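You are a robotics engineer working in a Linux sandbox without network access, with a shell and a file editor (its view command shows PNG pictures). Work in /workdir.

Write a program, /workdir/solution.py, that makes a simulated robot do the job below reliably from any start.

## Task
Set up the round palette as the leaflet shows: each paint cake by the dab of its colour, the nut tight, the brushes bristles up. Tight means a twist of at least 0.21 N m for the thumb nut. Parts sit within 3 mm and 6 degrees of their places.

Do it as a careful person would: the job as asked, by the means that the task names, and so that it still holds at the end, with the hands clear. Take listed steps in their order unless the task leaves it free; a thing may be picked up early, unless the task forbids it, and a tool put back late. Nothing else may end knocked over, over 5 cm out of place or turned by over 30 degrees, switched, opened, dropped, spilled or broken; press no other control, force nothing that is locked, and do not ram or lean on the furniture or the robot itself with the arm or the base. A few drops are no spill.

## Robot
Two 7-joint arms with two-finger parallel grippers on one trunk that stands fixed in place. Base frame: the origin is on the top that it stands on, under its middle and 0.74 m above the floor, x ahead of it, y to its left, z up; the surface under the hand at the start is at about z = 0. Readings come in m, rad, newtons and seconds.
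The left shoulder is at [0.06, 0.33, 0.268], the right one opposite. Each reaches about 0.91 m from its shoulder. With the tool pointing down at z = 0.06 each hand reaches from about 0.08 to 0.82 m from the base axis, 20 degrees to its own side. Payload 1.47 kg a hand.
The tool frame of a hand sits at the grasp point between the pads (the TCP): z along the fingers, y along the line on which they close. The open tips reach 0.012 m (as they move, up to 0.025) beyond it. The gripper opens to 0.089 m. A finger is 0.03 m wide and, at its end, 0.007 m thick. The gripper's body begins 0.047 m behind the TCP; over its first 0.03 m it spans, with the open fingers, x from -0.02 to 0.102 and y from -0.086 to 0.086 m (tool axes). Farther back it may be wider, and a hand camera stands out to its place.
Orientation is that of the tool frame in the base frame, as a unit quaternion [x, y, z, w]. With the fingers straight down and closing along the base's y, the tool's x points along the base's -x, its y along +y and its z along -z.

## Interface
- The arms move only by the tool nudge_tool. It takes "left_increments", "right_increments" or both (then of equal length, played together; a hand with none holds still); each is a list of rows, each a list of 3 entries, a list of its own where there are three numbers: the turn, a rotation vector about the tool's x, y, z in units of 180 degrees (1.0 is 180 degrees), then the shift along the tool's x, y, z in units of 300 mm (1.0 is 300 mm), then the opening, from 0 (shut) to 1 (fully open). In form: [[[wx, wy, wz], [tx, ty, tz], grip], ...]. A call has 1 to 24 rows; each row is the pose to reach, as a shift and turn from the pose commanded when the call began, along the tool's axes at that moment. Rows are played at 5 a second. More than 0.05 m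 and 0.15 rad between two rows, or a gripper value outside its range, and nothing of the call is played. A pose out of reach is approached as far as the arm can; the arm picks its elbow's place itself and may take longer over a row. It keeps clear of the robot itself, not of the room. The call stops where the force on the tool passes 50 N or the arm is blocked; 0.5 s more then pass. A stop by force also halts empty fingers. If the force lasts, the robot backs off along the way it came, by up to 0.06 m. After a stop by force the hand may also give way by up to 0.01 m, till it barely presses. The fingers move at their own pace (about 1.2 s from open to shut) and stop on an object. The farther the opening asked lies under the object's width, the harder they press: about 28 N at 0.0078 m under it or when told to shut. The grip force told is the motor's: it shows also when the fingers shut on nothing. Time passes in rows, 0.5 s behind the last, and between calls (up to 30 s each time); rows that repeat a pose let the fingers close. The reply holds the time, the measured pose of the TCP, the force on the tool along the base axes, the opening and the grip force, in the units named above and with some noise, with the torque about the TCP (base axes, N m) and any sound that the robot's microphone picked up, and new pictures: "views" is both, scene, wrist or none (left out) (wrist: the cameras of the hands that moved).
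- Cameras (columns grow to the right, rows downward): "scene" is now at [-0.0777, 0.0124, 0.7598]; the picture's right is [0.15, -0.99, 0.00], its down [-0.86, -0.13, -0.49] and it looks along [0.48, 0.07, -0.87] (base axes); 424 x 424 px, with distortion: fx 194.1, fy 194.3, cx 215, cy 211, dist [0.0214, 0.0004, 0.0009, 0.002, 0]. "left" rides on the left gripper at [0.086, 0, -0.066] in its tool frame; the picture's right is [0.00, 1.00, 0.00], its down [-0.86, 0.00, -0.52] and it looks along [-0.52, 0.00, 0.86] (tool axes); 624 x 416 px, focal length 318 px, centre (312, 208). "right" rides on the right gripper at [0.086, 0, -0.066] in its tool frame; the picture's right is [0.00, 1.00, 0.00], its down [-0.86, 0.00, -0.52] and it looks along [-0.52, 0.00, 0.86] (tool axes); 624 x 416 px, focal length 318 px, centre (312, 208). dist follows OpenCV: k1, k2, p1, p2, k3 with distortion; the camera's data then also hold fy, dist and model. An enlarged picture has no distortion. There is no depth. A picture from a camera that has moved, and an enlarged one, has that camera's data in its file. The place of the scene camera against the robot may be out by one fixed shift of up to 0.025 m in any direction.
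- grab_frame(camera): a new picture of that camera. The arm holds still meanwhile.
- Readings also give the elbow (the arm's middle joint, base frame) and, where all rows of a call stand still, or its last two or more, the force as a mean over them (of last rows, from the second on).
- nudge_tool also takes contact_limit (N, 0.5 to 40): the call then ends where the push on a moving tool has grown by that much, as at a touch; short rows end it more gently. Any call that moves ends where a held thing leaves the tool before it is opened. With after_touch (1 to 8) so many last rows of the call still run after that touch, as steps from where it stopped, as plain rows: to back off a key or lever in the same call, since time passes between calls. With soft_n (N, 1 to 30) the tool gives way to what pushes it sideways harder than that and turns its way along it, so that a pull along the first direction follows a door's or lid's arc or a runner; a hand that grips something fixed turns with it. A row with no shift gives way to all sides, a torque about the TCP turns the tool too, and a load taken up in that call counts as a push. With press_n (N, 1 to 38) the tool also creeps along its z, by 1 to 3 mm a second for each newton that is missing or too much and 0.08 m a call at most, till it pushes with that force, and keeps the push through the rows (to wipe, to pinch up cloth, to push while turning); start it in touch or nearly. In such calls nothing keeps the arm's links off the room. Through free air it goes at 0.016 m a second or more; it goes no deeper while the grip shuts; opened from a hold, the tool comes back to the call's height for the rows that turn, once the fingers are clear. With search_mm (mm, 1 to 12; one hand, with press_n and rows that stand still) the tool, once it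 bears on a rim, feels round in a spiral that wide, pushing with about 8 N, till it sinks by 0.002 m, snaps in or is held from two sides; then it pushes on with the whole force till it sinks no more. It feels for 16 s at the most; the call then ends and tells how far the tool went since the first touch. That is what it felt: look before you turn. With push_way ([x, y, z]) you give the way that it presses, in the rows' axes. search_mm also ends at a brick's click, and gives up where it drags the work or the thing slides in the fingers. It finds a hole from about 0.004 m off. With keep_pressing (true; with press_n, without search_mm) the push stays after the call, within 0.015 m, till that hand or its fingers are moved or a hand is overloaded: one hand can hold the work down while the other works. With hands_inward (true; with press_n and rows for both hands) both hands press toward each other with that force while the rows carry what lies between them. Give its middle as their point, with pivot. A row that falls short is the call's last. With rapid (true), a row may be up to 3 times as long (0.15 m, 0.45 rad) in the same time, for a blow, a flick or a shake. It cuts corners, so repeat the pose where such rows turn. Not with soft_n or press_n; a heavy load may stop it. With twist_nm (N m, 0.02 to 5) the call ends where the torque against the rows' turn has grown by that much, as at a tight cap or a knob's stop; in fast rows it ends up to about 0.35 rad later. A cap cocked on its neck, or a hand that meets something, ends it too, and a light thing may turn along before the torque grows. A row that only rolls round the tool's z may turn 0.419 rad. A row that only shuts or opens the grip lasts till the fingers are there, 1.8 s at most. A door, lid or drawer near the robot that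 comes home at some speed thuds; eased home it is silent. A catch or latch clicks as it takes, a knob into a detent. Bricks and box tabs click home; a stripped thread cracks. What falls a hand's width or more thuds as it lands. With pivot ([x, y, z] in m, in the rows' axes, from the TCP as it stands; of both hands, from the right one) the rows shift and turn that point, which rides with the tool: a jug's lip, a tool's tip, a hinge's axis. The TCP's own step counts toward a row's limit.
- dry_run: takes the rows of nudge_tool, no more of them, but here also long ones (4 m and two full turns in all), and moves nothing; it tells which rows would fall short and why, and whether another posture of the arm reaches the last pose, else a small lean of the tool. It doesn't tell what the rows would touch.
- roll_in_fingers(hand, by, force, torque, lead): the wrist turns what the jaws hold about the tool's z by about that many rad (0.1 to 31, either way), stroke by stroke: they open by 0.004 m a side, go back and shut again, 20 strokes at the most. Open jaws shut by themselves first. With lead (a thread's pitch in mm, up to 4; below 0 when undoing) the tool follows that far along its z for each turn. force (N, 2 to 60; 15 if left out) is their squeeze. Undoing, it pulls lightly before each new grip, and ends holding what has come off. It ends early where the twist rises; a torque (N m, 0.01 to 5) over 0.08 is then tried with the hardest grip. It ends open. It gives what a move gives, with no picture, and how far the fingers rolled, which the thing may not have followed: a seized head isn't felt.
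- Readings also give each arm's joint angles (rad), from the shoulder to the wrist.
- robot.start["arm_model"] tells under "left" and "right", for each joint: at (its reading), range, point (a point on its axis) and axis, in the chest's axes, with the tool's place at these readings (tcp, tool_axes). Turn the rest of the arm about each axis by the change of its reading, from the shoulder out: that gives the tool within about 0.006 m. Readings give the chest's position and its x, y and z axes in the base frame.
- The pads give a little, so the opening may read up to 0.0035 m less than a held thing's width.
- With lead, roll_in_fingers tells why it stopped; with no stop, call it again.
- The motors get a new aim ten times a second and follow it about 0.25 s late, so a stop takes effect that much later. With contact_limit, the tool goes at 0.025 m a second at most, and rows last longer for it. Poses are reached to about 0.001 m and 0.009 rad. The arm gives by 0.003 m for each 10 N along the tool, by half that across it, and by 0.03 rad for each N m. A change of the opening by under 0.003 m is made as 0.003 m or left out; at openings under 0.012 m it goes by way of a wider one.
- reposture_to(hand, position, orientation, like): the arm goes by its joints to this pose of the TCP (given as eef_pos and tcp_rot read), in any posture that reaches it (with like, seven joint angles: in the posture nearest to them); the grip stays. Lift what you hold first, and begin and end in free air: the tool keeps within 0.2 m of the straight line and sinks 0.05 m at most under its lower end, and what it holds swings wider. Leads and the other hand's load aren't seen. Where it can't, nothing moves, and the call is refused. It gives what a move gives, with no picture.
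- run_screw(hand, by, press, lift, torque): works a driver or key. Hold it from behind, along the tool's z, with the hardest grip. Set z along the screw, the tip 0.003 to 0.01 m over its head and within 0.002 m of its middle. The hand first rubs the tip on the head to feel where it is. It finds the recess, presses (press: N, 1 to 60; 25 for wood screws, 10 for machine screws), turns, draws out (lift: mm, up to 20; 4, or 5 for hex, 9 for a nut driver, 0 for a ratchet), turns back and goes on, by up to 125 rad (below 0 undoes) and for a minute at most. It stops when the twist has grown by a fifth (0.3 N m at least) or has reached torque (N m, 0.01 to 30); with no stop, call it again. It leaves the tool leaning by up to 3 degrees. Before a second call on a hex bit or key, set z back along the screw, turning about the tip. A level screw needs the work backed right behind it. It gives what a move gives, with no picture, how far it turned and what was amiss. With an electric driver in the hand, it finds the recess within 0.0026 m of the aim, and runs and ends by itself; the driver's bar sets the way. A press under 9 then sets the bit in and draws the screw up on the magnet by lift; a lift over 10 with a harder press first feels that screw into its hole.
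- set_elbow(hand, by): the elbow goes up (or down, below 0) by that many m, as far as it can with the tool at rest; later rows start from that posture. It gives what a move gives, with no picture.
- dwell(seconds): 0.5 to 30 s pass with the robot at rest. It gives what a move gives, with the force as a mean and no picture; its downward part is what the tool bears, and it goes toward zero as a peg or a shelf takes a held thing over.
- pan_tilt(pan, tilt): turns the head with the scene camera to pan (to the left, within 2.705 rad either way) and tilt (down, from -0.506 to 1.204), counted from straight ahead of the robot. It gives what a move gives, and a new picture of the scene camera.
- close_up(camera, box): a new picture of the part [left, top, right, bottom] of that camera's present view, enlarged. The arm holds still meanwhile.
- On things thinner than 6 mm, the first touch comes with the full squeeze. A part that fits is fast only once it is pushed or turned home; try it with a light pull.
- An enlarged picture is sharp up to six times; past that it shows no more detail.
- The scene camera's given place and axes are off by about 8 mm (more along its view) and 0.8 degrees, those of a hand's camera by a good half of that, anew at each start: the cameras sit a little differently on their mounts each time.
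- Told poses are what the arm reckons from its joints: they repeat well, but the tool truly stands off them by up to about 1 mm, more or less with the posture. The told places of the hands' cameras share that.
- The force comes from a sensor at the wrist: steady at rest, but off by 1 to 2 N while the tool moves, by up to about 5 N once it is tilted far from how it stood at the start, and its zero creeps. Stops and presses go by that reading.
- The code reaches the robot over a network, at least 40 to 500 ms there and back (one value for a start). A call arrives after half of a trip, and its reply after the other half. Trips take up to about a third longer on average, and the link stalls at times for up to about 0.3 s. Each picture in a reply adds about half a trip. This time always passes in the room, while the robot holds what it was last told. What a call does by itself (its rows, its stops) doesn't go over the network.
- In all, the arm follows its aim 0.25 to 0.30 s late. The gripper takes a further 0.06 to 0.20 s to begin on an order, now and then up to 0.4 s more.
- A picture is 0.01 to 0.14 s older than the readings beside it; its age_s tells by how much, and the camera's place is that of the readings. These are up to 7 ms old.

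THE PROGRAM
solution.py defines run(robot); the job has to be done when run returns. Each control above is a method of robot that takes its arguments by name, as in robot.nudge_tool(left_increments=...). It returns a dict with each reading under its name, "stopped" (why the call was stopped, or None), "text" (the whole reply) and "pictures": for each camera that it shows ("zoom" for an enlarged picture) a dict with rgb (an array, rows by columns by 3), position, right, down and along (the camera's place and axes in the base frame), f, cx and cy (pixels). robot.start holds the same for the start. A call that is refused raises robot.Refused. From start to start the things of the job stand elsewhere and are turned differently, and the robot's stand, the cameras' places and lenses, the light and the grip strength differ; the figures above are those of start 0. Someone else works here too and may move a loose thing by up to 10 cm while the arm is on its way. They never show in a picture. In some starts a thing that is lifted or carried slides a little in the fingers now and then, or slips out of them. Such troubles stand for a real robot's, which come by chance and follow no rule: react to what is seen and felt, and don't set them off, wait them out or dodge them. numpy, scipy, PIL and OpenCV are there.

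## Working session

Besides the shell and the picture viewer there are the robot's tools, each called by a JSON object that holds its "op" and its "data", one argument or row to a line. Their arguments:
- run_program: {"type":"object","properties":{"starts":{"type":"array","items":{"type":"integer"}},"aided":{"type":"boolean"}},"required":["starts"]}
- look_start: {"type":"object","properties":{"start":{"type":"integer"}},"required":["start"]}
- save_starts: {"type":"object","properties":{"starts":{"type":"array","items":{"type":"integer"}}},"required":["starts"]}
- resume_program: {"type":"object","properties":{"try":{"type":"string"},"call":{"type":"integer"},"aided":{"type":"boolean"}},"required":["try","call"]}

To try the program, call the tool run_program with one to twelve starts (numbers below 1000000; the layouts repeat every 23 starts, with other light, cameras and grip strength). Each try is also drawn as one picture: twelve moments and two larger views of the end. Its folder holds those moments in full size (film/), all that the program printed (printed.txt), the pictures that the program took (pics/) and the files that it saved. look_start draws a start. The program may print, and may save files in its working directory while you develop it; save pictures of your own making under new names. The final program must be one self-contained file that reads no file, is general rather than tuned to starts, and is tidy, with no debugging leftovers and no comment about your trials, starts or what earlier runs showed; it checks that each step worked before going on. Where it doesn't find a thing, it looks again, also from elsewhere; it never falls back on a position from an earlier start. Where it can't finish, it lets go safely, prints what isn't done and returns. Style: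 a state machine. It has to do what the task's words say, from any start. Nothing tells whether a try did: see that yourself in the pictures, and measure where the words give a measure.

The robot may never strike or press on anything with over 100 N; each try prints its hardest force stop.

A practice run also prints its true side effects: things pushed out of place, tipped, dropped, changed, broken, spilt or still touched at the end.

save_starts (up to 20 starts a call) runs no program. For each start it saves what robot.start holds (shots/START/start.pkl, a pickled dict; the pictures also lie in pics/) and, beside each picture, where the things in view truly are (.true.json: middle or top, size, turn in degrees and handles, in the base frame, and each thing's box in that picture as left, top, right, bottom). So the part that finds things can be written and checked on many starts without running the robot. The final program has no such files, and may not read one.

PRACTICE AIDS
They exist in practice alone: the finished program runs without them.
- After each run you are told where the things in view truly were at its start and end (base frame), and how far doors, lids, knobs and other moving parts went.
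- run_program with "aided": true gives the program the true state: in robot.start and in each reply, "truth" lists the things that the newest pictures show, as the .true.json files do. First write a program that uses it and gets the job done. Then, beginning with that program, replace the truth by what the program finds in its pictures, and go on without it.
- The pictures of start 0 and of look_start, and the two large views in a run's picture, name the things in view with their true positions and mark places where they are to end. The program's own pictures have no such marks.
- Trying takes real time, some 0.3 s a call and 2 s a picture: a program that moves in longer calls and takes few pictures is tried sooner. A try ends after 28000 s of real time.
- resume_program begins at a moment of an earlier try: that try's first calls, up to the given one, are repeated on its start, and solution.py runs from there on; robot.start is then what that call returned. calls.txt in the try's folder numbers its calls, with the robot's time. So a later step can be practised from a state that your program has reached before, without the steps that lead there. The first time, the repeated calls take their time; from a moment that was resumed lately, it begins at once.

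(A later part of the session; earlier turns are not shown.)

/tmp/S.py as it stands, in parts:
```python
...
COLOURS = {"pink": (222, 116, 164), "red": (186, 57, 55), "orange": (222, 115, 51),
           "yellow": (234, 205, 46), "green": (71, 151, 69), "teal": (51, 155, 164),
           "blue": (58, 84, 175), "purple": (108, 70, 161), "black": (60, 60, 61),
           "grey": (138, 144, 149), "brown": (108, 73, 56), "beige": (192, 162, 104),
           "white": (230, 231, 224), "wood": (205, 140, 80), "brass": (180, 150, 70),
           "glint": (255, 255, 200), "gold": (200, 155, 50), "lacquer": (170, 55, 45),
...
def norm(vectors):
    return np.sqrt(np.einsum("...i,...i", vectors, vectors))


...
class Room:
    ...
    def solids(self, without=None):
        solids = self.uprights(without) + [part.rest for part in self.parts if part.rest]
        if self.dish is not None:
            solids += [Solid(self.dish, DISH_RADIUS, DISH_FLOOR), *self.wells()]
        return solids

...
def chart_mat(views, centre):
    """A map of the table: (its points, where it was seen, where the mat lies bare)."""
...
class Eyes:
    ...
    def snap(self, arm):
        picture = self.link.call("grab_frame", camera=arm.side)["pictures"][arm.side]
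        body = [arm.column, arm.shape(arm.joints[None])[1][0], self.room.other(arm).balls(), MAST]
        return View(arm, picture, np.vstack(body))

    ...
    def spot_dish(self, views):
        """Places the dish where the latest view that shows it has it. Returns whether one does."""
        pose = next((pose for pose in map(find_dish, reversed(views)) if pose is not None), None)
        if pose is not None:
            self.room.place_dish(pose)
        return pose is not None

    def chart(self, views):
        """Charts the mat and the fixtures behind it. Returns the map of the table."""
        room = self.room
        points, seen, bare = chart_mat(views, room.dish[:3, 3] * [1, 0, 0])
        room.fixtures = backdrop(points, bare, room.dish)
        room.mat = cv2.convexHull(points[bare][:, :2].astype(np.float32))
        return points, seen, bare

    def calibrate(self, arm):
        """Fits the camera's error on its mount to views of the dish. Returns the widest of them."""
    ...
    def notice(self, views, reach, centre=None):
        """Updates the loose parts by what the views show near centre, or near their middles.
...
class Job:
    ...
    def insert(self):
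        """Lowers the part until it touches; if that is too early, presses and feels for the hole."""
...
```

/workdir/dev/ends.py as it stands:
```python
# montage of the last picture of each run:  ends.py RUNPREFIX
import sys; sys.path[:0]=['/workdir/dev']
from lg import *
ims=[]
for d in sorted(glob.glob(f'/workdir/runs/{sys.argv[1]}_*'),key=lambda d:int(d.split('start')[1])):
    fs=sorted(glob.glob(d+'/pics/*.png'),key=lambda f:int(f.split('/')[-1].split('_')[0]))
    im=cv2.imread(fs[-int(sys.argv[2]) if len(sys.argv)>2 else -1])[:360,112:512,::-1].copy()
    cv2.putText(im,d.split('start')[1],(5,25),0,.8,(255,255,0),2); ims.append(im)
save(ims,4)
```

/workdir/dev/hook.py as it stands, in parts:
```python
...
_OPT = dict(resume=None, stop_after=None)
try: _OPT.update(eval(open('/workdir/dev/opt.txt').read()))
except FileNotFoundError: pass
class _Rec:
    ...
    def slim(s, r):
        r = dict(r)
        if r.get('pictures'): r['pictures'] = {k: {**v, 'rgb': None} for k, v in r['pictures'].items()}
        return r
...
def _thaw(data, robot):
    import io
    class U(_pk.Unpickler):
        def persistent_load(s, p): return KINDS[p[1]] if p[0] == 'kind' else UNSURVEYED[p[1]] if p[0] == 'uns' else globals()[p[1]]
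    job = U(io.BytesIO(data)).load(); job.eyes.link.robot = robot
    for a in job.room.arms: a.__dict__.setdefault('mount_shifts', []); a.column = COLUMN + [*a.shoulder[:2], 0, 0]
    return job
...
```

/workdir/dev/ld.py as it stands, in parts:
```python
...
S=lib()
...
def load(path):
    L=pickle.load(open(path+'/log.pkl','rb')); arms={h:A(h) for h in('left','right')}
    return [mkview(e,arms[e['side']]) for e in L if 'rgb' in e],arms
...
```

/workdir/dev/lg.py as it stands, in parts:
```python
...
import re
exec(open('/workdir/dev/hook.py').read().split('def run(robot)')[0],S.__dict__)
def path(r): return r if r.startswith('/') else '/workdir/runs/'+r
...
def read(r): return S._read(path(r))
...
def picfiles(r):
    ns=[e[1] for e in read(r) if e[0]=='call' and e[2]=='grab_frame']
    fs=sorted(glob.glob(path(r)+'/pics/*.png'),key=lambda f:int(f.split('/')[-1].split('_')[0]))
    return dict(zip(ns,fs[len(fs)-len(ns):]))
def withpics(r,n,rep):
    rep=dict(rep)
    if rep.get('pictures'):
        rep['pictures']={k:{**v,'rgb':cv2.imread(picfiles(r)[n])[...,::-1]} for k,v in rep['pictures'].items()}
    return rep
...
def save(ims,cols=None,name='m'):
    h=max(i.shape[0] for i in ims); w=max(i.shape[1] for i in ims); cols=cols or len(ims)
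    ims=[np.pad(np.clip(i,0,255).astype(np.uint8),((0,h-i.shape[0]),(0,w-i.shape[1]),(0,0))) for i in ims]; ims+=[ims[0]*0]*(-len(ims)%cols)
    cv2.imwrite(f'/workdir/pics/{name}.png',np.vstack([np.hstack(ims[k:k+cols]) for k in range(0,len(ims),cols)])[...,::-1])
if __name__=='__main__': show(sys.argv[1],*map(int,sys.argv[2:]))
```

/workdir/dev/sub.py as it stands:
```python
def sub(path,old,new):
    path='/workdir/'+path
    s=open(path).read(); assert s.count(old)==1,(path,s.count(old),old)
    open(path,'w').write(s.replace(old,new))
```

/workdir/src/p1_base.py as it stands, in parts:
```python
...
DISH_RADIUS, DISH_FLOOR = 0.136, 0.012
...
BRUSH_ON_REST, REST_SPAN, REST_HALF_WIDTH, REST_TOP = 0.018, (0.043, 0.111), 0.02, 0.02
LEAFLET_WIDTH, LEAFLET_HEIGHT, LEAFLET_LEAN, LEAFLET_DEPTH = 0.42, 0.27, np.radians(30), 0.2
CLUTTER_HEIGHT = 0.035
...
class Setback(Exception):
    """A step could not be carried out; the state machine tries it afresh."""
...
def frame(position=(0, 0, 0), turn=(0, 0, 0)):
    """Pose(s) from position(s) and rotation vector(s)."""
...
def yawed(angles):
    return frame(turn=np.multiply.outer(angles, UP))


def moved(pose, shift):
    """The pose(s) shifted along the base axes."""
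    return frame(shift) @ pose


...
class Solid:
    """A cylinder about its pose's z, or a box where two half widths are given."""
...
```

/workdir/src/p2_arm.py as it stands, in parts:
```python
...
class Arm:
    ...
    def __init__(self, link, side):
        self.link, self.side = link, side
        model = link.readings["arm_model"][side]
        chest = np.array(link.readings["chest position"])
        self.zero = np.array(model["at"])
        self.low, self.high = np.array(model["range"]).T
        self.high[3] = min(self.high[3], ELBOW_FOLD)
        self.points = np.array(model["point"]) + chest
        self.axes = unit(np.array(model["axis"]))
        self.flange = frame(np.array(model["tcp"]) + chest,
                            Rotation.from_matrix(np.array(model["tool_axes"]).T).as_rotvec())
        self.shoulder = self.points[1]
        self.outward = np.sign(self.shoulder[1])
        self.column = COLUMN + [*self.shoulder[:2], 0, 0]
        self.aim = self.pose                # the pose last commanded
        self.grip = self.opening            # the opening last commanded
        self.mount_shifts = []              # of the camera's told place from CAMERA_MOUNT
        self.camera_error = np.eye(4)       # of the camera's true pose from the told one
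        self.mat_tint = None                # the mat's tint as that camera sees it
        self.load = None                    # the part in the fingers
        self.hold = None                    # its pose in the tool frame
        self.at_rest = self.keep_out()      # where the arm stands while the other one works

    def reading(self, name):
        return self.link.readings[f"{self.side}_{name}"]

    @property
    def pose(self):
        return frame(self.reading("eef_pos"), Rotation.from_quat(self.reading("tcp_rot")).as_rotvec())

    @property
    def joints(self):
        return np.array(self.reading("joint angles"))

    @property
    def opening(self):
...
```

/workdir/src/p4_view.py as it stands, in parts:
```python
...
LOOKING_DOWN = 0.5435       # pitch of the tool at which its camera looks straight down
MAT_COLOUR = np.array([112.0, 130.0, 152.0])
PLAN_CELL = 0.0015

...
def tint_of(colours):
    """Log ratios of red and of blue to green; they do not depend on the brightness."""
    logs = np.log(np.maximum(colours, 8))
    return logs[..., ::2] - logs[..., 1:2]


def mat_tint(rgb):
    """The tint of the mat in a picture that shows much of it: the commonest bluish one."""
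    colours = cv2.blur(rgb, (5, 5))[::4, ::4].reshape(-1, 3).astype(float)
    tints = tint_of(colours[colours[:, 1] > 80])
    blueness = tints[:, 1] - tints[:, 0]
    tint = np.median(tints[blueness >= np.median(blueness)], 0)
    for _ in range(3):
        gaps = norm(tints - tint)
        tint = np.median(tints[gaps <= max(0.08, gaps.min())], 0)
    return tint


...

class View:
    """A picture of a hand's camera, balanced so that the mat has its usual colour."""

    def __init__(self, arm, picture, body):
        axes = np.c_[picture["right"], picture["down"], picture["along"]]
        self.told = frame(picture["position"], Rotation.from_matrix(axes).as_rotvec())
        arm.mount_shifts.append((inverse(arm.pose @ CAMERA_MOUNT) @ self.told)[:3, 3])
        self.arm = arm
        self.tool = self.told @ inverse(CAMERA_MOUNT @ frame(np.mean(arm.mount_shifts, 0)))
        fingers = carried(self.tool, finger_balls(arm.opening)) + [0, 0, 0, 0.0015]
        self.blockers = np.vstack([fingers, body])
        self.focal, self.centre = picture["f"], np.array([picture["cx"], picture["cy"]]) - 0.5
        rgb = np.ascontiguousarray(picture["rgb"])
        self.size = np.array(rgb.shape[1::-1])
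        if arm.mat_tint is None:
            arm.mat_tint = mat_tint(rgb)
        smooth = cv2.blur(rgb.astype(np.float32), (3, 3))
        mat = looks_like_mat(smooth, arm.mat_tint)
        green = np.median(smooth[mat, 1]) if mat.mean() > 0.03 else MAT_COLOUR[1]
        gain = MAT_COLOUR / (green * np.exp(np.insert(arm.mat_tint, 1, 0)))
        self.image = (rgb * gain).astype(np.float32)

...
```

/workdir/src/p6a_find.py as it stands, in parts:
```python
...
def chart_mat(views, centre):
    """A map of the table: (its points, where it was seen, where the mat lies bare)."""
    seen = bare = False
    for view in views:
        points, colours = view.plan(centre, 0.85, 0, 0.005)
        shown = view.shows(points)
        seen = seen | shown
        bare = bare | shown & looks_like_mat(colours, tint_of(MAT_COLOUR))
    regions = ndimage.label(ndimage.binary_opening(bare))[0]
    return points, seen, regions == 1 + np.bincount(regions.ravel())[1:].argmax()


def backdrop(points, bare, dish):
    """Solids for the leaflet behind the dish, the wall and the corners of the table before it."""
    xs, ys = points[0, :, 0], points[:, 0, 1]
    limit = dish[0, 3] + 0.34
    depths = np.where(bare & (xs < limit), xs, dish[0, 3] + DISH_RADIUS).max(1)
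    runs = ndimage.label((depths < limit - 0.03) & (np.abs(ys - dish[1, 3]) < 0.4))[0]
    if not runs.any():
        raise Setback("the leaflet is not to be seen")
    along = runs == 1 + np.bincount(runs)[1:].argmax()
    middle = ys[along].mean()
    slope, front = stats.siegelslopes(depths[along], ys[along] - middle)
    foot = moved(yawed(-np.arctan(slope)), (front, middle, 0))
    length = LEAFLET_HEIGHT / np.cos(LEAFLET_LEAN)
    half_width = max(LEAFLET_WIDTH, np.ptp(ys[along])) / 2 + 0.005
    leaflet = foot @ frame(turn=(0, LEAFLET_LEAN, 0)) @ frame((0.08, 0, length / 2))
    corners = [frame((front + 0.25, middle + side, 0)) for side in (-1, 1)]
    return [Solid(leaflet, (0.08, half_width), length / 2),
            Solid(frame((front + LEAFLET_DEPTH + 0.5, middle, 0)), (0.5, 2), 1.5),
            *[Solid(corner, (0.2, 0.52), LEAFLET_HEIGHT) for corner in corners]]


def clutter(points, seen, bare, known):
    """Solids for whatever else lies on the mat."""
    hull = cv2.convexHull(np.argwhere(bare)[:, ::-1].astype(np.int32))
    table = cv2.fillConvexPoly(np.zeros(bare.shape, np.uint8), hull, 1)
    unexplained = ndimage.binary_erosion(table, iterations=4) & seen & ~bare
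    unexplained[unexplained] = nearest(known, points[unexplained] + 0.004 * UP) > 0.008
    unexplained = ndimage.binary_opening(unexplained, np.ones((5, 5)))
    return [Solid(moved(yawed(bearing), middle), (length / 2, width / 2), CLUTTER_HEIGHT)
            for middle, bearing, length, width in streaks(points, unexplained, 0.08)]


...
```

View /workdir/pics/m.png

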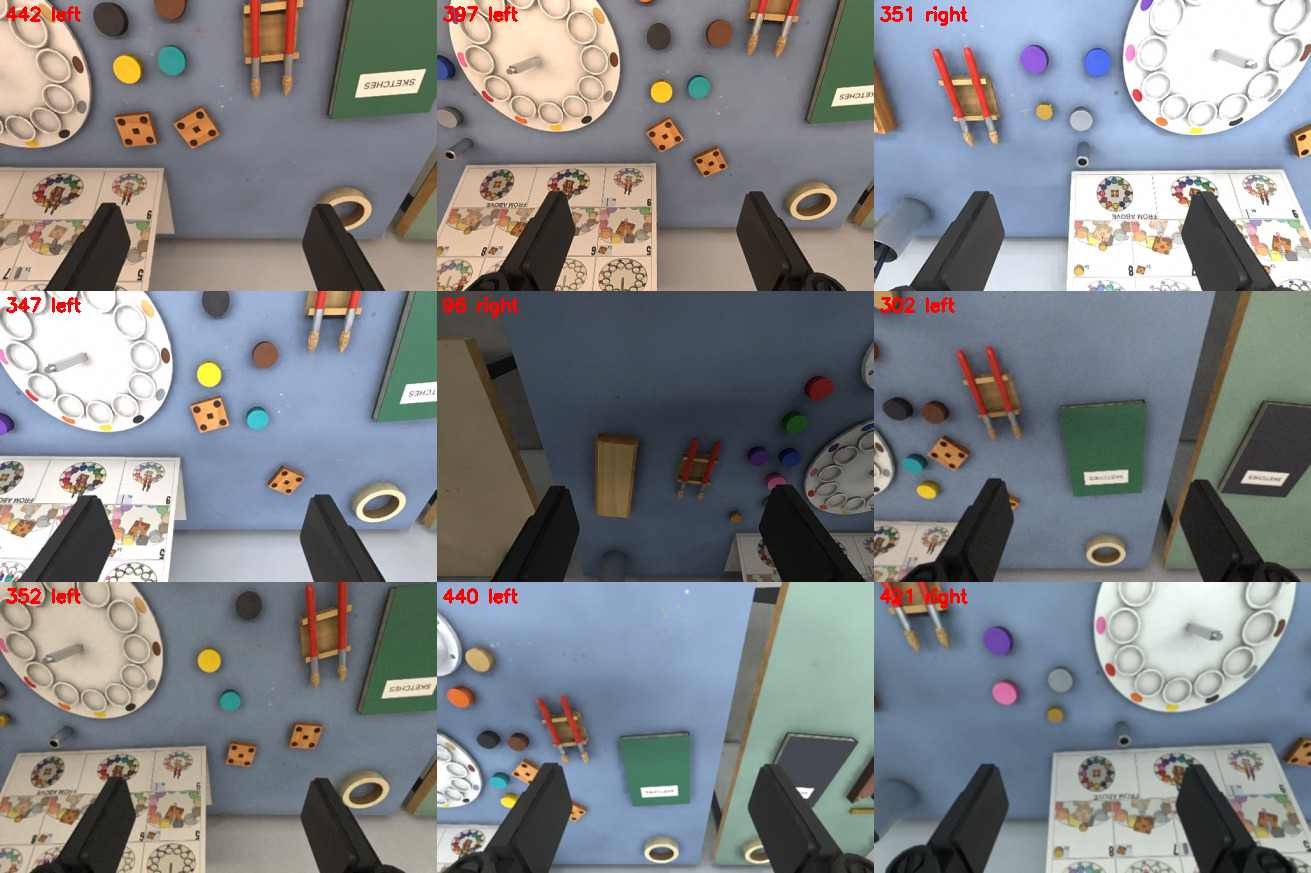

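```bash
cd /workdir; cat > /tmp/e.py <<'E'
import sys; sys.path[:0]=['/workdir/dev']
from sub import sub
f='src/p4_view.py'
s=open('/workdir/'+f).read()
a=s.index('def mat_tint(rgb)'); b=s.index('class View:')
sub(f,s[a:b],'''def mat_colour_in(rgb):
    """The mat's colour in a picture that shows much of it: the commonest bluish one."""
    colours = cv2.blur(rgb.astype(np.float32), (5, 5))[::4, ::4].reshape(-1, 3)
    colours = colours[colours[:, 1] >= 0.33 * np.percentile(colours[:, 1], 90)]
    tints = tint_of(colours)
    blueness = tints[:, 1] - tints[:, 0]
    chosen = blueness >= np.percentile(blueness, 70)
    for _ in range(4):
        gaps = norm(tints - np.median(tints[chosen], 0))
        chosen = gaps <= max(MAT_TINT_SPREAD, gaps.min())
    return np.maximum(np.median(colours[chosen], 0), 1)


def looks_like_mat(colours):
    return (norm(tint_of(colours) - tint_of(MAT_COLOUR)) < MAT_TINT_SPREAD) & (colours[..., 1] > 60)


''')
sub(f,'''MAT_COLOUR = np.array([112.0, 130.0, 152.0])
''','''MAT_COLOUR, MAT_TINT_SPREAD = np.array(COLOURS["mat"], float), 0.08
''')
s=open('/workdir/'+f).read()
a=s.index('        if arm.mat_tint is None'); b=s.index('    @property\n    def pose')
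sub(f,s[a:b],'''        if arm.mat_colour is None:
            arm.mat_colour = mat_colour_in(rgb)
        self.image = (rgb * (MAT_COLOUR / arm.mat_colour)).astype(np.float32)
        smooth = cv2.blur(self.image, (3, 3))
        mat = looks_like_mat(smooth)
        if mat.mean() > 0.03:
            self.image *= MAT_COLOUR[1] / np.median(smooth[mat, 1])

''')
sub('src/p2_arm.py','''        self.mat_tint = None                # the mat's tint as that camera sees it
''','''        self.mat_colour = None              # as that camera sees it
''')
sub('src/p6a_find.py','looks_like_mat(colours, tint_of(MAT_COLOUR))','looks_like_mat(colours)')
sub('dev/hook.py','''a.__dict__.setdefault('mount_shifts', []);''','''a.__dict__.setdefault('mount_shifts', []); a.__dict__.setdefault('mat_colour', None if a.__dict__.get('mat_tint') is None else 125 * np.exp(np.insert(a.mat_tint, 1, 0)));''')
E
python3 /tmp/e.py
cat > dev/surv.py <<'E'
# survey offline with altered pictures
import sys; sys.path[:0]=['/workdir/dev']
from lg import *
import os
def survey_views(r,gains={},noise=0):
    L=read(r); st=[e for e in L if e[0]=='state']; end=[e for e in st if e[2]=='CHOOSE'][0]
    job=S._thaw(st[0][3],None); ref=S._thaw(end[3],None); link=job.eyes.link; V=[]; rng=np.random.default_rng(0)
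    for c in L:
        if c[0]!='call' or c[1]>end[1]: continue
        if c[2]!='grab_frame': link.readings.update(c[4]); continue
        side=c[3]['camera']; rep=withpics(r,c[1],c[4]); p=rep['pictures'][side]
        p['rgb']=np.clip(p['rgb']*np.array(gains.get(side,1.))+rng.normal(0,noise,p['rgb'].shape),0,255).astype(np.uint8)
        link.robot=types.SimpleNamespace(grab_frame=lambda camera:rep,Refused=KeyError)
        V.append(job.eyes.snap([a for a in job.room.arms if a.side==side][0]))
    return job,ref,V
def redo(r,gains={},noise=0):
    job,ref,V=survey_views(r,gains,noise); eyes,room=job.eyes,job.room
    wide=V[:-10]; out=''
    if len(V)>22: return 'long survey'
    try:
        if not eyes.spot_dish(wide): return 'NO DISH'
        eyes.chart(wide); out+='first %s '%np.round((room.fixtures[0].pose[:2,3]-ref.room.fixtures[0].pose[:2,3])*1000)
        for c in (V[-10:-5],V[-5:]):
            q=list(c); eyes.look_at=lambda *a,**k:q.pop(0)
            wide.append(eyes.calibrate(c[0].arm))
        table=eyes.chart(wide); eyes.notice(wide,.4); room.clutter=S.clutter(*table,room.solids())
    except (S.Setback,IndexError) as x: return out+repr(x)
    f=room.fixtures[0]; P=[p.pose[:3,3] for p in ref.room.parts if p.merit]
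    err=[min(S.norm(p.pose[:3,3]-q) for q in P) for p in room.parts if p.merit]
    wrong=[str(p) for p,q in zip(room.parts,ref.room.parts) if p.merit and q.merit and p.kind is S.CAKE and S.norm(p.pose[:3,3]-q.pose[:3,3])>.01]
    return out+f'leaf {np.round((f.pose[:2,3]-room.dish[:2,3])*1000)} d{np.round((f.pose[:2,3]-ref.room.fixtures[0].pose[:2,3])*1000)} {np.degrees(np.arctan2(f.pose[1,0],f.pose[0,0])):.0f}deg dish {S.norm(room.dish[:3,3]-ref.room.dish[:3,3])*1000:.1f} parts {len(err)}/{len(P)} err {max(err)*1000:.0f} least {min(p.merit for p in room.parts if p.merit):.2f} clutter {len(room.clutter)}/{len(ref.room.clutter)} max {max([c.reach for c in room.clutter]+[0]):.2f} miss {[str(p) for p in room.parts if not p.merit]} {wrong or ""}'
if __name__=='__main__':
    G={'plain':(1.,0),'dark':(.52,1.5),'bright':(1.45,0),'warm':((1.17,1,.88),0),'cool':((.87,1,1.13),0)}
    for r in sys.argv[2:]:
        for k in sys.argv[1].split(','):
            g,n=G[k]; print(r,k,redo(r,dict(left=g,right=g),n),flush=True)
        read.cache_clear()
E
(python3 dev/surv.py plain 028_start96; python3 dev/surv.py plain,dark,bright,warm,cool 028_start92 028_start94 028_start103) > /tmp/o1 2>&1 & python3 dev/surv.py plain,dark,bright,warm,cool 027_start73 028_start101 027_start79 > /tmp/o2 2>&1; wait; cat /tmp/o1 /tmp/o2
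```

```text
028_start96 plain first [-17. 197.] leaf [362. -48.] d[-26. 197.] 0deg dish 0.0 parts 20/20 err 4 least 0.88 clutter 2/6 max 0.13 miss [] 
028_start92 plain first [ 12. -10.] leaf [332.   8.] d[0. 0.] 0deg dish 0.0 parts 20/20 err 1 least 0.89 clutter 2/2 max 0.14 miss [] 
028_start92 dark first [ 12. -10.] leaf [332.   8.] d[0. 0.] 0deg dish 0.0 parts 20/20 err 1 least 0.90 clutter 2/2 max 0.14 miss [] 
028_start92 bright first [ 11. -13.] leaf [332.   8.] d[0. 0.] 0deg dish 0.0 parts 20/20 err 2 least 0.87 clutter 2/2 max 0.14 miss [] 
028_start92 warm first [ 12. -10.] leaf [332.   8.] d[0. 0.] 0deg dish 0.0 parts 20/20 err 1 least 0.89 clutter 2/2 max 0.14 miss [] 
028_start92 cool first [ 12. -10.] leaf [332.   8.] d[0. 0.] 0deg dish 0.0 parts 20/20 err 1 least 0.89 clutter 2/2 max 0.14 miss [] 
028_start94 plain first [ 7. 13.] leaf [342. -92.] d[0. 0.] 0deg dish 0.0 parts 20/20 err 2 least 0.91 clutter 5/5 max 0.14 miss [] 
028_start94 dark first [ 7. 13.] leaf [342. -92.] d[-0.  0.] 0deg dish 0.0 parts 20/20 err 2 least 0.92 clutter 2/5 max 0.14 miss [] 
028_start94 bright first [ 7. 13.] leaf [342. -92.] d[0. 0.] 0deg dish 0.0 parts 20/20 err 3 least 0.89 clutter 5/5 max 0.14 miss [] 
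028_start94 warm first [ 7. 13.] leaf [342. -92.] d[0. 0.] 0deg dish 0.0 parts 20/20 err 1 least 0.91 clutter 5/5 max 0.14 miss [] 
028_start94 cool first [ 7. 13.] leaf [342. -92.] d[0. 0.] 0deg dish 0.0 parts 20/20 err 1 least 0.91 clutter 5/5 max 0.14 miss [] 
028_start103 plain first [ 4. -4.] leaf [342. -18.] d[-0. -0.] -2deg dish 0.0 parts 20/20 err 1 least 0.80 clutter 2/2 max 0.14 miss [] 
028_start103 dark first [ 4. -1.] leaf [342. -19.] d[-0. -0.] -2deg dish 0.0 parts 20/20 err 3 least 0.81 clutter 2/2 max 0.13 miss [] 
028_start103 bright first [ 4. -4.] leaf [343. -19.] d[ 0. -1.] -2deg dish 0.1 parts 20/20 err 5 least 0.81 clutter 2/2 max 0.13 miss [] 
028_start103 warm first [ 4. -5.] leaf [343. -18.] d[0. 0.] -2deg dish 0.0 parts 20/20 err 3 least 0.81 clutter 2/2 max 0.14 miss [] 
028_start103 cool first [ 4. -4.] leaf [342. -18.] d[-0. -0.] -2deg dish 0.0 parts 20/20 err 3 least 0.81 clutter 2/2 max 0.14 miss [] 
027_start73 plain first [-1. -8.] leaf [362. -45.] d[-0.  0.] 0deg dish 0.0 parts 20/20 err 0 least 0.89 clutter 2/2 max 0.14 miss [] 
027_start73 dark first [-1. -8.] leaf [362. -48.] d[-0. -3.] 0deg dish 0.0 parts 20/20 err 1 least 0.89 clutter 2/2 max 0.14 miss [] 
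027_start73 bright first [ 2. -8.] leaf [362. -48.] d[ 0. -3.] 0deg dish 0.0 parts 20/20 err 3 least 0.88 clutter 2/2 max 0.14 miss [] 
027_start73 warm first [-2. -8.] leaf [362. -45.] d[0. 0.] 0deg dish 0.0 parts 20/20 err 1 least 0.89 clutter 2/2 max 0.14 miss [] 
027_start73 cool first [-2. -8.] leaf [362. -45.] d[-0.  0.] 0deg dish 0.0 parts 20/20 err 1 least 0.89 clutter 2/2 max 0.14 miss [] 
028_start101 plain first [6. 7.] leaf [356.  -9.] d[-0.  0.] -2deg dish 0.0 parts 20/20 err 0 least 0.89 clutter 2/2 max 0.14 miss [] 
028_start101 dark first [6. 7.] leaf [356. -10.] d[ 0. -0.] -3deg dish 0.0 parts 20/20 err 1 least 0.87 clutter 2/2 max 0.14 miss [] 
028_start101 bright first [6. 7.] leaf [356.  -9.] d[-0.  0.] -2deg dish 0.0 parts 20/20 err 4 least 0.88 clutter 2/2 max 0.14 miss [] 
028_start101 warm first [6. 7.] leaf [356.  -9.] d[-0.  0.] -2deg dish 0.0 parts 20/20 err 1 least 0.88 clutter 2/2 max 0.14 miss [] 
028_start101 cool first [6. 7.] leaf [356. -10.] d[0. 0.] -2deg dish 0.0 parts 20/20 err 1 least 0.88 clutter 2/2 max 0.14 miss [] 
027_start79 plain first [1. 0.] leaf [392.  -7.] d[-0.  0.] 0deg dish 0.0 parts 20/20 err 3 least 0.92 clutter 3/3 max 0.14 miss [] 
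027_start79 dark first [1. 0.] leaf [392.  -7.] d[0. 0.] 0deg dish 0.0 parts 20/20 err 4 least 0.91 clutter 2/3 max 0.14 miss [] 
027_start79 bright first [1. 0.] leaf [392.  -7.] d[0. 0.] 0deg dish 0.1 parts 20/20 err 5 least 0.86 clutter 3/3 max 0.14 miss [] 
027_start79 warm first [1. 0.] leaf [392.  -4.] d[0. 3.] 1deg dish 0.0 parts 20/20 err 3 least 0.91 clutter 3/3 max 0.14 miss [] 
027_start79 cool first [1. 0.] leaf [392.  -7.] d[0. 0.] 0deg dish 0.0 parts 20/20 err 3 least 0.90 clutter 3/3 max 0.14 miss [] 
```

```bash
cd /workdir; cat > dev/maps.py <<'E'
import sys; sys.path[:0]=['/workdir/dev']
from surv import *
M={}
for r in sys.argv[2:]:
    job,ref,V=survey_views(r)
    n=len(V)-10 if len(V)<=22 else 12
    first=S.chart_mat(V[:n],ref.room.dish[:3,3]*[1,0,0])
    for a,b in zip(job.room.arms,ref.room.arms): a.camera_error=b.camera_error
    M[r]=(ref.room.dish,first,S.chart_mat(V[:n]+[V[-10],V[-5]],ref.room.dish[:3,3]*[1,0,0]),ref.room.fixtures[0].pose)
    read.cache_clear()
pickle.dump(M,open(sys.argv[1],'wb'))
E
python3 dev/maps.py /tmp/m1.pkl $(ls runs | grep -E '^028|^024') & python3 dev/maps.py /tmp/m2.pkl $(ls runs | grep -E '^027|^025') ; wait
python3 - <<'E'
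import sys; sys.path[:0]=['/workdir/dev']
from lg import *
M=pickle.load(open('/tmp/m1.pkl','rb')); ims=[]
for r in sorted((r for r in M if r.startswith('028')),key=lambda r:int(r.split('start')[1])):
    D,(p,seen,bare),_,_=M[r]
    im=np.dstack([seen*90+bare*60,seen*90+bare*100,seen*90+bare*165]).astype(np.uint8)
    im=np.ascontiguousarray(im.transpose(1,0,2)[::-1,::-1][40:290]); cv2.putText(im,r[4:],(5,20),0,.6,(255,255,0),1); ims.append(im)
save(ims,4)
E
```

```text
(no output)
```

View /workdir/pics/m.png

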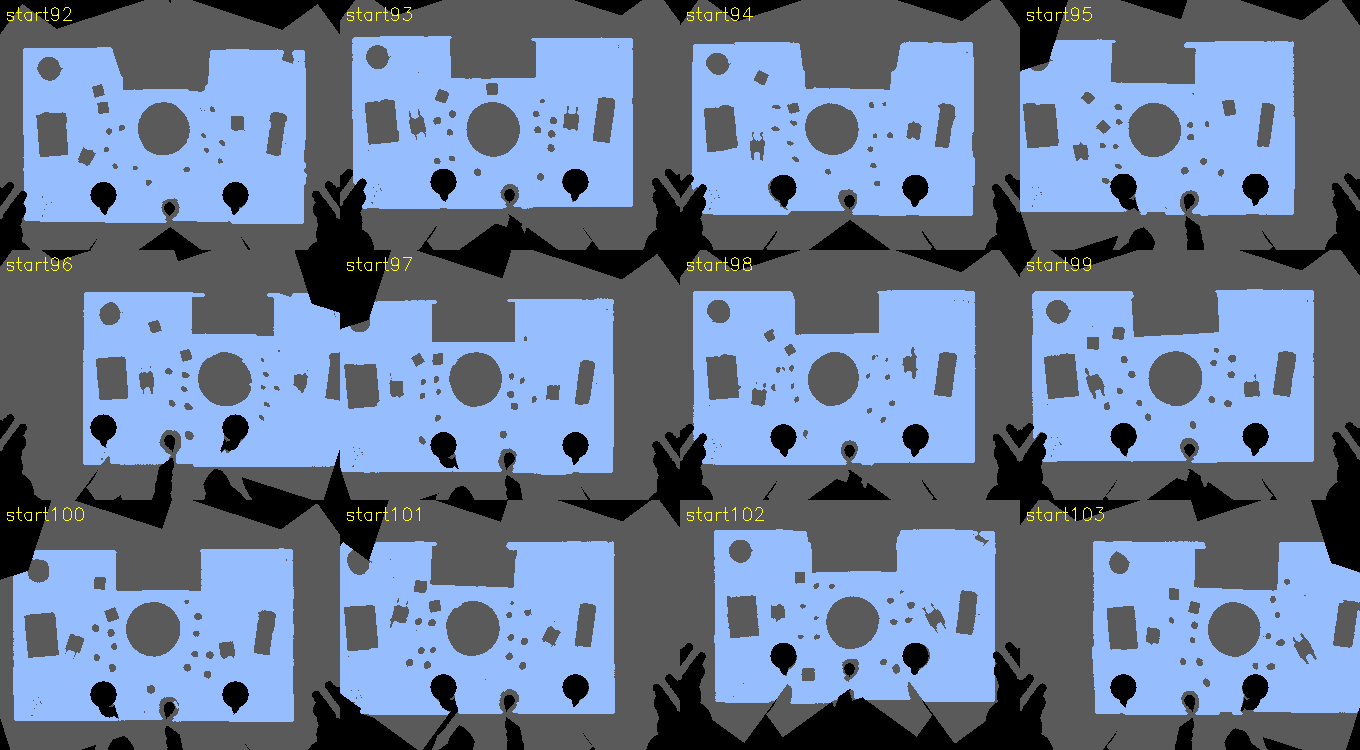

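```bash
cd /workdir; cat > /tmp/e.py <<'E'
import sys; sys.path[:0]=['/workdir/dev']
from sub import sub
f='src/p6a_find.py'
s=open('/workdir/'+f).read()
a=s.index('def backdrop('); b=s.index('def clutter(')
sub(f,s[a:b],'''def backdrop(points, bare, dish):
    """Solids for the leaflet, the wall and the corners of the table before it.

    The leaflet shows as a notch in the mat's far edge.
    """
    xs, ys = points[0, :, 0], points[:, 0, 1]
    rows = bare.any(1) & (np.abs(ys - dish[1, 3]) < 0.55)
    far_edge = np.percentile(np.where(bare, xs, 0).max(1)[rows], 80)
    depths = np.where(bare & (xs < far_edge - 0.06), xs, dish[0, 3] + DISH_RADIUS).max(1)
    runs = ndimage.label(rows & (depths < far_edge - 0.09))[0]
    along = runs == 1 + np.bincount(runs, minlength=2)[1:].argmax()
    if not along.any() or np.ptp(ys[along]) < 0.7 * LEAFLET_WIDTH:
        raise Setback("the leaflet is not to be seen")
    middle = ys[along].mean()
    slope, front = stats.siegelslopes(depths[along], ys[along] - middle)
    if abs(slope) > 0.4 or np.median(np.abs(front + slope * (ys - middle) - depths)[along]) > 0.015:
        raise Setback("the leaflet's foot is not to be made out")
    foot = moved(yawed(-np.arctan(slope)), (front, middle, 0))
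    length = LEAFLET_HEIGHT / np.cos(LEAFLET_LEAN)
    half_width = max(LEAFLET_WIDTH, np.ptp(ys[along])) / 2 + 0.005
    leaflet = foot @ frame(turn=(0, LEAFLET_LEAN, 0)) @ frame((0.08, 0, length / 2))
    corners = [frame((front + 0.25, middle + side, 0)) for side in (-1, 1)]
    return [Solid(leaflet, (0.08, half_width), length / 2),
            Solid(frame((far_edge + 0.49, middle, 0)), (0.5, 2), 1.5),
            *[Solid(corner, (0.2, 0.52), LEAFLET_HEIGHT) for corner in corners]]


''')
sub('src/p1_base.py','LEAFLET_WIDTH, LEAFLET_HEIGHT, LEAFLET_LEAN, LEAFLET_DEPTH = 0.42, 0.27, np.radians(30), 0.2','LEAFLET_WIDTH, LEAFLET_HEIGHT, LEAFLET_LEAN = 0.42, 0.27, np.radians(30)')
E
python3 /tmp/e.py; python3 - <<'E'
import sys; sys.path[:0]=['/workdir/dev']
from lg import *
M={**pickle.load(open('/tmp/m1.pkl','rb')),**pickle.load(open('/tmp/m2.pkl','rb'))}
for r,(D,a,b,old) in sorted(M.items(),key=lambda kv:int(kv[0].split('start')[1])%23):
    out=[]
    for p,seen,bare in(a,b):
        try:
            F=S.backdrop(p,bare,D); f=F[0]; front=(f.pose@[-.08,0,-f.half_height,1])[0]
            out.append(f'd{np.round((f.pose[:2,3]-old[:2,3])*1000)} w{f.half_width[1]:.3f} {np.degrees(np.arctan2(f.pose[1,0],f.pose[0,0])):.0f} wall-front {F[1].pose[0,3]-.5-front:.3f}')
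        except S.Setback as x: out.append(str(x))
    print(r,*out,sep=' | ')
E
```

```text
024_start0 | d[ 0. -0.] w0.223 0 wall-front 0.205 | d[ 0. -3.] w0.225 0 wall-front 0.200
028_start92 | d[ 15. -10.] w0.230 0 wall-front 0.195 | d[0. 0.] w0.230 0 wall-front 0.200
025_start46 | d[0. 2.] w0.228 0 wall-front 0.200 | d[0. 0.] w0.220 0 wall-front 0.200
027_start69 | d[0. 3.] w0.223 0 wall-front 0.200 | d[ 0. -3.] w0.218 0 wall-front 0.200
024_start1 | d[9. 4.] w0.215 1 wall-front 0.201 | d[0. 0.] w0.215 0 wall-front 0.205
028_start93 | d[5. 3.] w0.218 0 wall-front 0.200 | d[0. 0.] w0.215 0 wall-front 0.200
025_start47 | d[ 5. -2.] w0.215 0 wall-front 0.200 | d[0. 0.] w0.215 0 wall-front 0.200
027_start70 | d[ 5. -3.] w0.215 0 wall-front 0.200 | d[0. 0.] w0.215 0 wall-front 0.205
024_start2 | d[ 0. 10.] w0.238 0 wall-front 0.230 | d[ 0. -3.] w0.225 0 wall-front 0.225
028_start94 | d[ 8. 10.] w0.243 0 wall-front 0.223 | d[ 0. -8.] w0.225 0 wall-front 0.230
025_start48 | d[ 2. 10.] w0.235 -1 wall-front 0.223 | d[ 0. -5.] w0.223 0 wall-front 0.230
027_start71 | d[-1. 11.] w0.235 0 wall-front 0.226 | d[ 0. -2.] w0.225 -1 wall-front 0.224
024_start3 | d[-2. -4.] w0.215 -2 wall-front 0.208 | d[-0. -2.] w0.215 -2 wall-front 0.211
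028_start95 | d[12.  2.] w0.215 0 wall-front 0.205 | d[-0.  0.] w0.215 -2 wall-front 0.207
025_start49 | d[ 8. -1.] w0.215 -1 wall-front 0.209 | d[0. 0.] w0.215 -2 wall-front 0.208
027_start72 | d[-0. -5.] w0.215 -1 wall-front 0.212 | d[-0.  0.] w0.215 -1 wall-front 0.212
024_start4 | d[5. 3.] w0.215 0 wall-front 0.205 | d[0. 0.] w0.215 0 wall-front 0.210
028_start96 | d[-16. 197.] w0.215 0 wall-front 0.200 | d[-26. 197.] w0.215 0 wall-front 0.210
025_start50 | d[  5. -13.] w0.243 0 wall-front 0.210 | d[ 0. -8.] w0.238 0 wall-front 0.205
027_start73 | d[ 0. -8.] w0.215 0 wall-front 0.210 | d[0. 0.] w0.215 0 wall-front 0.210
024_start5 | d[5. 5.] w0.215 0 wall-front 0.200 | d[0. 0.] w0.215 0 wall-front 0.205
028_start97 | d[0. 3.] w0.215 0 wall-front 0.205 | d[0. 0.] w0.215 0 wall-front 0.200
025_start51 | d[5. 5.] w0.215 0 wall-front 0.200 | d[0. 0.] w0.215 0 wall-front 0.205
027_start74 | d[10.  3.] w0.215 0 wall-front 0.200 | d[0. 0.] w0.215 0 wall-front 0.200
024_start6 | d[5. 0.] w0.215 0 wall-front 0.205 | d[0. 0.] w0.215 0 wall-front 0.205
028_start98 | d[ 5. -5.] w0.215 0 wall-front 0.210 | d[0. 0.] w0.215 0 wall-front 0.205
025_start52 | d[5. 0.] w0.215 0 wall-front 0.200 | d[0. 0.] w0.215 0 wall-front 0.200
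027_start75 | d[-5.  3.] w0.215 0 wall-front 0.205 | d[0. 0.] w0.215 0 wall-front 0.200
028_start99 | d[4. 5.] w0.218 3 wall-front 0.214 | d[-0.  0.] w0.215 3 wall-front 0.213
025_start53 | d[11. -1.] w0.215 4 wall-front 0.207 | d[0. 0.] w0.215 3 wall-front 0.213
027_start76 | d[10.  9.] w0.218 5 wall-front 0.203 | d[-0.  2.] w0.215 3 wall-front 0.213
024_start8 | d[0. 0.] w0.215 0 wall-front 0.200 | d[0. 0.] w0.215 0 wall-front 0.195
028_start100 | d[5. 5.] w0.215 0 wall-front 0.195 | d[0. 3.] w0.215 0 wall-front 0.195
025_start54 | d[5. 3.] w0.218 0 wall-front 0.200 | d[0. 0.] w0.215 0 wall-front 0.196
027_start77 | d[5. 0.] w0.215 0 wall-front 0.195 | d[0. 0.] w0.215 0 wall-front 0.195
028_start101 | d[6. 4.] w0.215 -2 wall-front 0.211 | d[-0.  0.] w0.215 -2 wall-front 0.212
025_start55 | d[3. 3.] w0.215 -1 wall-front 0.217 | d[-0. -2.] w0.215 -2 wall-front 0.211
027_start78 | d[10.  6.] w0.215 -2 wall-front 0.206 | d[0. 0.] w0.215 -3 wall-front 0.212
024_start10 | d[7. 4.] w0.215 1 wall-front 0.203 | d[0. 3.] w0.215 0 wall-front 0.205
028_start102 | d[ 6. -7.] w0.215 0 wall-front 0.205 | d[-0.  2.] w0.215 2 wall-front 0.201
025_start56 | d[ 0. -3.] w0.215 0 wall-front 0.205 | d[-0.  3.] w0.215 1 wall-front 0.205
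027_start79 | d[0. 3.] w0.215 0 wall-front 0.200 | d[0. 5.] w0.215 0 wall-front 0.205
024_start11 | d[ 9. -4.] w0.215 -2 wall-front 0.219 | d[-0. -2.] w0.215 -2 wall-front 0.229
028_start103 | d[ 4. -4.] w0.215 -2 wall-front 0.225 | d[-0. -0.] w0.215 -2 wall-front 0.230
025_start57 | d[-2. -5.] w0.215 -3 wall-front 0.230 | d[0. 0.] w0.215 -2 wall-front 0.223
027_start80 | d[ 4. -0.] w0.215 -2 wall-front 0.226 | d[0. 0.] w0.215 -2 wall-front 0.225
```

```bash
cd /workdir; python3 dev/lg.py 028_start94 | grep -A48 -m1 'INSERT thumb' | cut -c1-190; for s in 92 93 95 97 98 99 100 101 102 103; do python3 dev/lg.py 028_start$s | grep -A9 'INSERT thumb' | grep "limit': 3" | cut -c1-140; done; python3 dev/ends.py 028
```

```text
-- INSERT thumb nut t=713
423 nudge r 1r g17.0 {'contact_limit': 8} [349.0, 77.4, 133.8] F [-0.2, -0.3, -1.0] w 0.0281 24.9 
424 nudge r 2r g17.0 {'contact_limit': 8} [349.0, 77.9, 131.2] F [-0.2, 0.1, -0.6] w 0.0277 25.7 stopped in row 2 : the force on the tool changed by as much as was ask
425 nudge r 2r g17.0 {'press_n': 8, 'push_way': [0.033, -0.002, 0.999], 'search_mm': 4} [348.8, 78.9, 128.3] F [-0.4, -0.4, 0.3] w 0.0277 24.9 stopped in row 2 : it sank and bears again, or 
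426 nudge r 2r g17.0 {'press_n': 5, 'push_way': [0.036, -0.007, 0.999]} [349.0, 78.9, 128.3] F [-2.0, -3.0, 5.6] w 0.0277 24.4 
427 nudge r 5r g17.0 {'contact_limit': 3} [349.2, 78.8, 131.5] F [0.0, -0.2, -1.2] w 0.0277 24.7 
428 nudge r 2r g17.0 {'contact_limit': 8} [349.4, 79.3, 128.3] F [-0.7, -0.5, -0.1] w 0.0274 24.6 stopped in row 2 : the force on the tool changed by as much as was ask
-- RECOVER thumb nut t=728
429 nudge r 3r g17.0 {'contact_limit': 8} [349.2, 78.7, 144.0] F [-0.3, 0.0, -1.3] w 0.0274 24.5 
430 nudge r 1r g17.0 {'contact_limit': 16} [349.1, 79.0, 164.3] F [-0.3, -0.3, -1.2] w 0.0274 24.1 
-- CARRY thumb nut t=731
431 repos r   [448.2, 79.0, 198.9] F [-0.3, -0.3, -1.7] w 0.0274 24.6 
432 pic right
433 repos r   [400.7, 78.1, 228.7] F [0.0, -0.3, -1.6] w 0.0274 24.5 
434 repos r   [352.9, 76.9, 158.4] F [-0.6, 0.0, -1.0] w 0.0274 24.4 
-- ALIGN thumb nut t=738
435 pic right
436 nudge r 1r g17.0 {'contact_limit': 8} [352.5, 76.7, 140.3] F [-0.3, -0.1, -0.8] w 0.0274 24.3 
437 pic right
-- INSERT thumb nut t=740
438 nudge r 1r g17.0 {'contact_limit': 8} [353.1, 76.1, 133.3] F [-0.2, -0.2, -0.8] w 0.0274 25.0 
439 nudge r 2r g17.0 {'contact_limit': 8} [353.4, 76.2, 130.8] F [0.1, 0.0, 0.0] w 0.0274 24.1 stopped in row 2 : the force on the tool changed by as much as was ask
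440 nudge r 2r g17.0 {'press_n': 8, 'push_way': [0.037, -0.001, 0.999], 'search_mm': 4} [350.0, 78.8, 127.4] F [-0.1, -0.3, 0.1] w 0.0274 24.4 stopped in row 2 : it sank and bears again, or 
441 nudge r 2r g17.0 {'press_n': 5, 'push_way': [0.041, 0.002, 0.999]} [350.0, 78.8, 127.4] F [-1.8, -2.8, 5.9] w 0.0274 24.1 
442 nudge r 5r g17.0 {'contact_limit': 3} [350.0, 78.7, 127.4] F [-0.1, 0.1, -0.4] w 0.0274 24.2 stopped in row 5 : the force on the tool changed by as much as was ask
-- RELEASE thumb nut t=754
443 nudge r 1r g36.0  [350.0, 78.7, 127.4] F [-0.2, 0.0, -0.3] w 0.0365 0.2 
444 nudge r 2r g36.0  [352.8, 76.5, 158.2] F [-0.4, -0.2, -0.3] w 0.0365 0.1 
-- VERIFY thumb nut t=756
445 pic right
-- CHOOSE thumb nut t=756
-- TIGHTEN thumb nut (screwed tight) t=756
446 nudge r 1r g36.0  [352.8, 76.7, 158.5] F [-0.5, 0.2, -0.2] w 0.0365 0.1 
447 repos r   [351.6, 77.8, 210.0] F [-0.3, 0.0, -0.5] w 0.0365 0.1 
448 repos r   [350.2, 79.2, 161.6] F [-0.1, 0.1, -0.3] w 0.0365 0.2 
449 pic right
450 nudge r 1r g36.0 {'contact_limit': 5} [349.7, 78.9, 128.6] F [-0.5, -0.1, -0.9] w 0.0365 0.1 
451 roll_ r  {'by': 20, 'force': 15, 'torque': 0.3, 'lead': 1.25} [349.3, 78.8, 125.3] F [-0.4, 0.0, -0.1] w 0.0414 0.0 
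452 nudge r 1r g41.4 {'contact_limit': 5} [350.2, 79.0, 125.1] F [-0.6, 0.2, -0.4] w 0.0414 0.0 
453 roll_ r  {'by': 20, 'force': 15, 'torque': 0.3, 'lead': 1.25} [349.3, 79.1, 122.6] F [-0.2, -0.1, -0.4] w 0.0414 0.0 
454 nudge r 1r g41.4 {'contact_limit': 5} [350.3, 79.1, 122.4] F [-0.6, -0.2, -0.6] w 0.0414 0.1 
455 roll_ r  {'by': 20, 'force': 15, 'torque': 0.3, 'lead': 1.25} [349.6, 79.0, 121.8] F [-0.5, 0.2, -0.6] w 0.0414 0.0 the twist at the wrist rose to the torque asked for
-- RELEASE thumb nut (screwed tight) t=926
456 nudge r 1r g36.0  [349.5, 79.0, 121.8] F [-0.3, 0.3, -0.4] w 0.0357 0.1 
457 nudge r 3r g36.0  [349.8, 79.5, 162.2] F [-0.2, 0.1, -0.6] w 0.0357 0.1 
-- VERIFY thumb nut (screwed tight) t=929
458 pic right
-- CHOOSE thumb nut (screwed tight) t=929
-- APPROACH brush t=929
387 nudge r 5r g17.0 {'contact_limit': 3} [386.9, 33.3, 128.5] F [0.5, 0.2, -0.1] w 0.0276 27.3 stopped in row 4 : the force on the tool cha
359 nudge r 5r g17.0 {'contact_limit': 3} [320.2, 84.0, 134.9] F [0.0, 0.3, -0.8] w 0.0276 28.5 
363 nudge r 5r g17.0 {'contact_limit': 3} [320.9, 83.9, 128.3] F [0.1, 0.3, -0.3] w 0.0276 27.4 stopped in row 4 : the force on the tool cha
361 nudge l 5r g17.0 {'contact_limit': 3} [344.0, 175.3, 129.3] F [-0.2, 0.1, -0.3] w 0.0277 25.5 stopped in row 5 : the force on the tool c
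370 nudge l 5r g17.0 {'contact_limit': 3} [388.4, 164.9, 128.1] F [0.2, 0.6, 0.1] w 0.0281 25.8 stopped in row 5 : the force on the tool cha
362 nudge r 5r g17.0 {'contact_limit': 3} [349.7, 79.8, 129.1] F [0.5, 0.1, 0.8] w 0.0272 25.2 stopped in row 4 : the force on the tool chan
369 nudge l 5r g17.0 {'contact_limit': 3} [343.3, 67.0, 129.2] F [3.7, -2.1, -1.1] w 0.0272 21.6 stopped in row 4 : the force on the tool ch
397 nudge l 5r g17.0 {'contact_limit': 3} [385.4, 78.6, 128.3] F [0.9, 0.8, 0.5] w 0.0276 25.5 stopped in row 4 : the force on the tool chan
422 nudge l 5r g17.0 {'contact_limit': 3} [349.5, 179.3, 126.5] F [0.8, 0.0, 1.0] w 0.0276 20.0 stopped in row 3 : the force on the tool cha
402 nudge r 5r g17.0 {'contact_limit': 3} [190.3, -52.6, 128.7] F [0.3, 0.6, 0.5] w 0.0276 26.7 stopped in row 4 : the force on the tool cha
362 nudge r 5r g17.0 {'contact_limit': 3} [347.8, -218.3, 136.8] F [0.0, 0.2, -0.6] w 0.0276 25.6 
366 nudge r 5r g17.0 {'contact_limit': 3} [348.4, -219.4, 128.9] F [0.6, 0.4, 0.2] w 0.0272 25.9 stopped in row 4 : the force on the tool chException ignored on flushing sys.stdout:
BrokenPipeError: [Errno 32] Broken pipe
```

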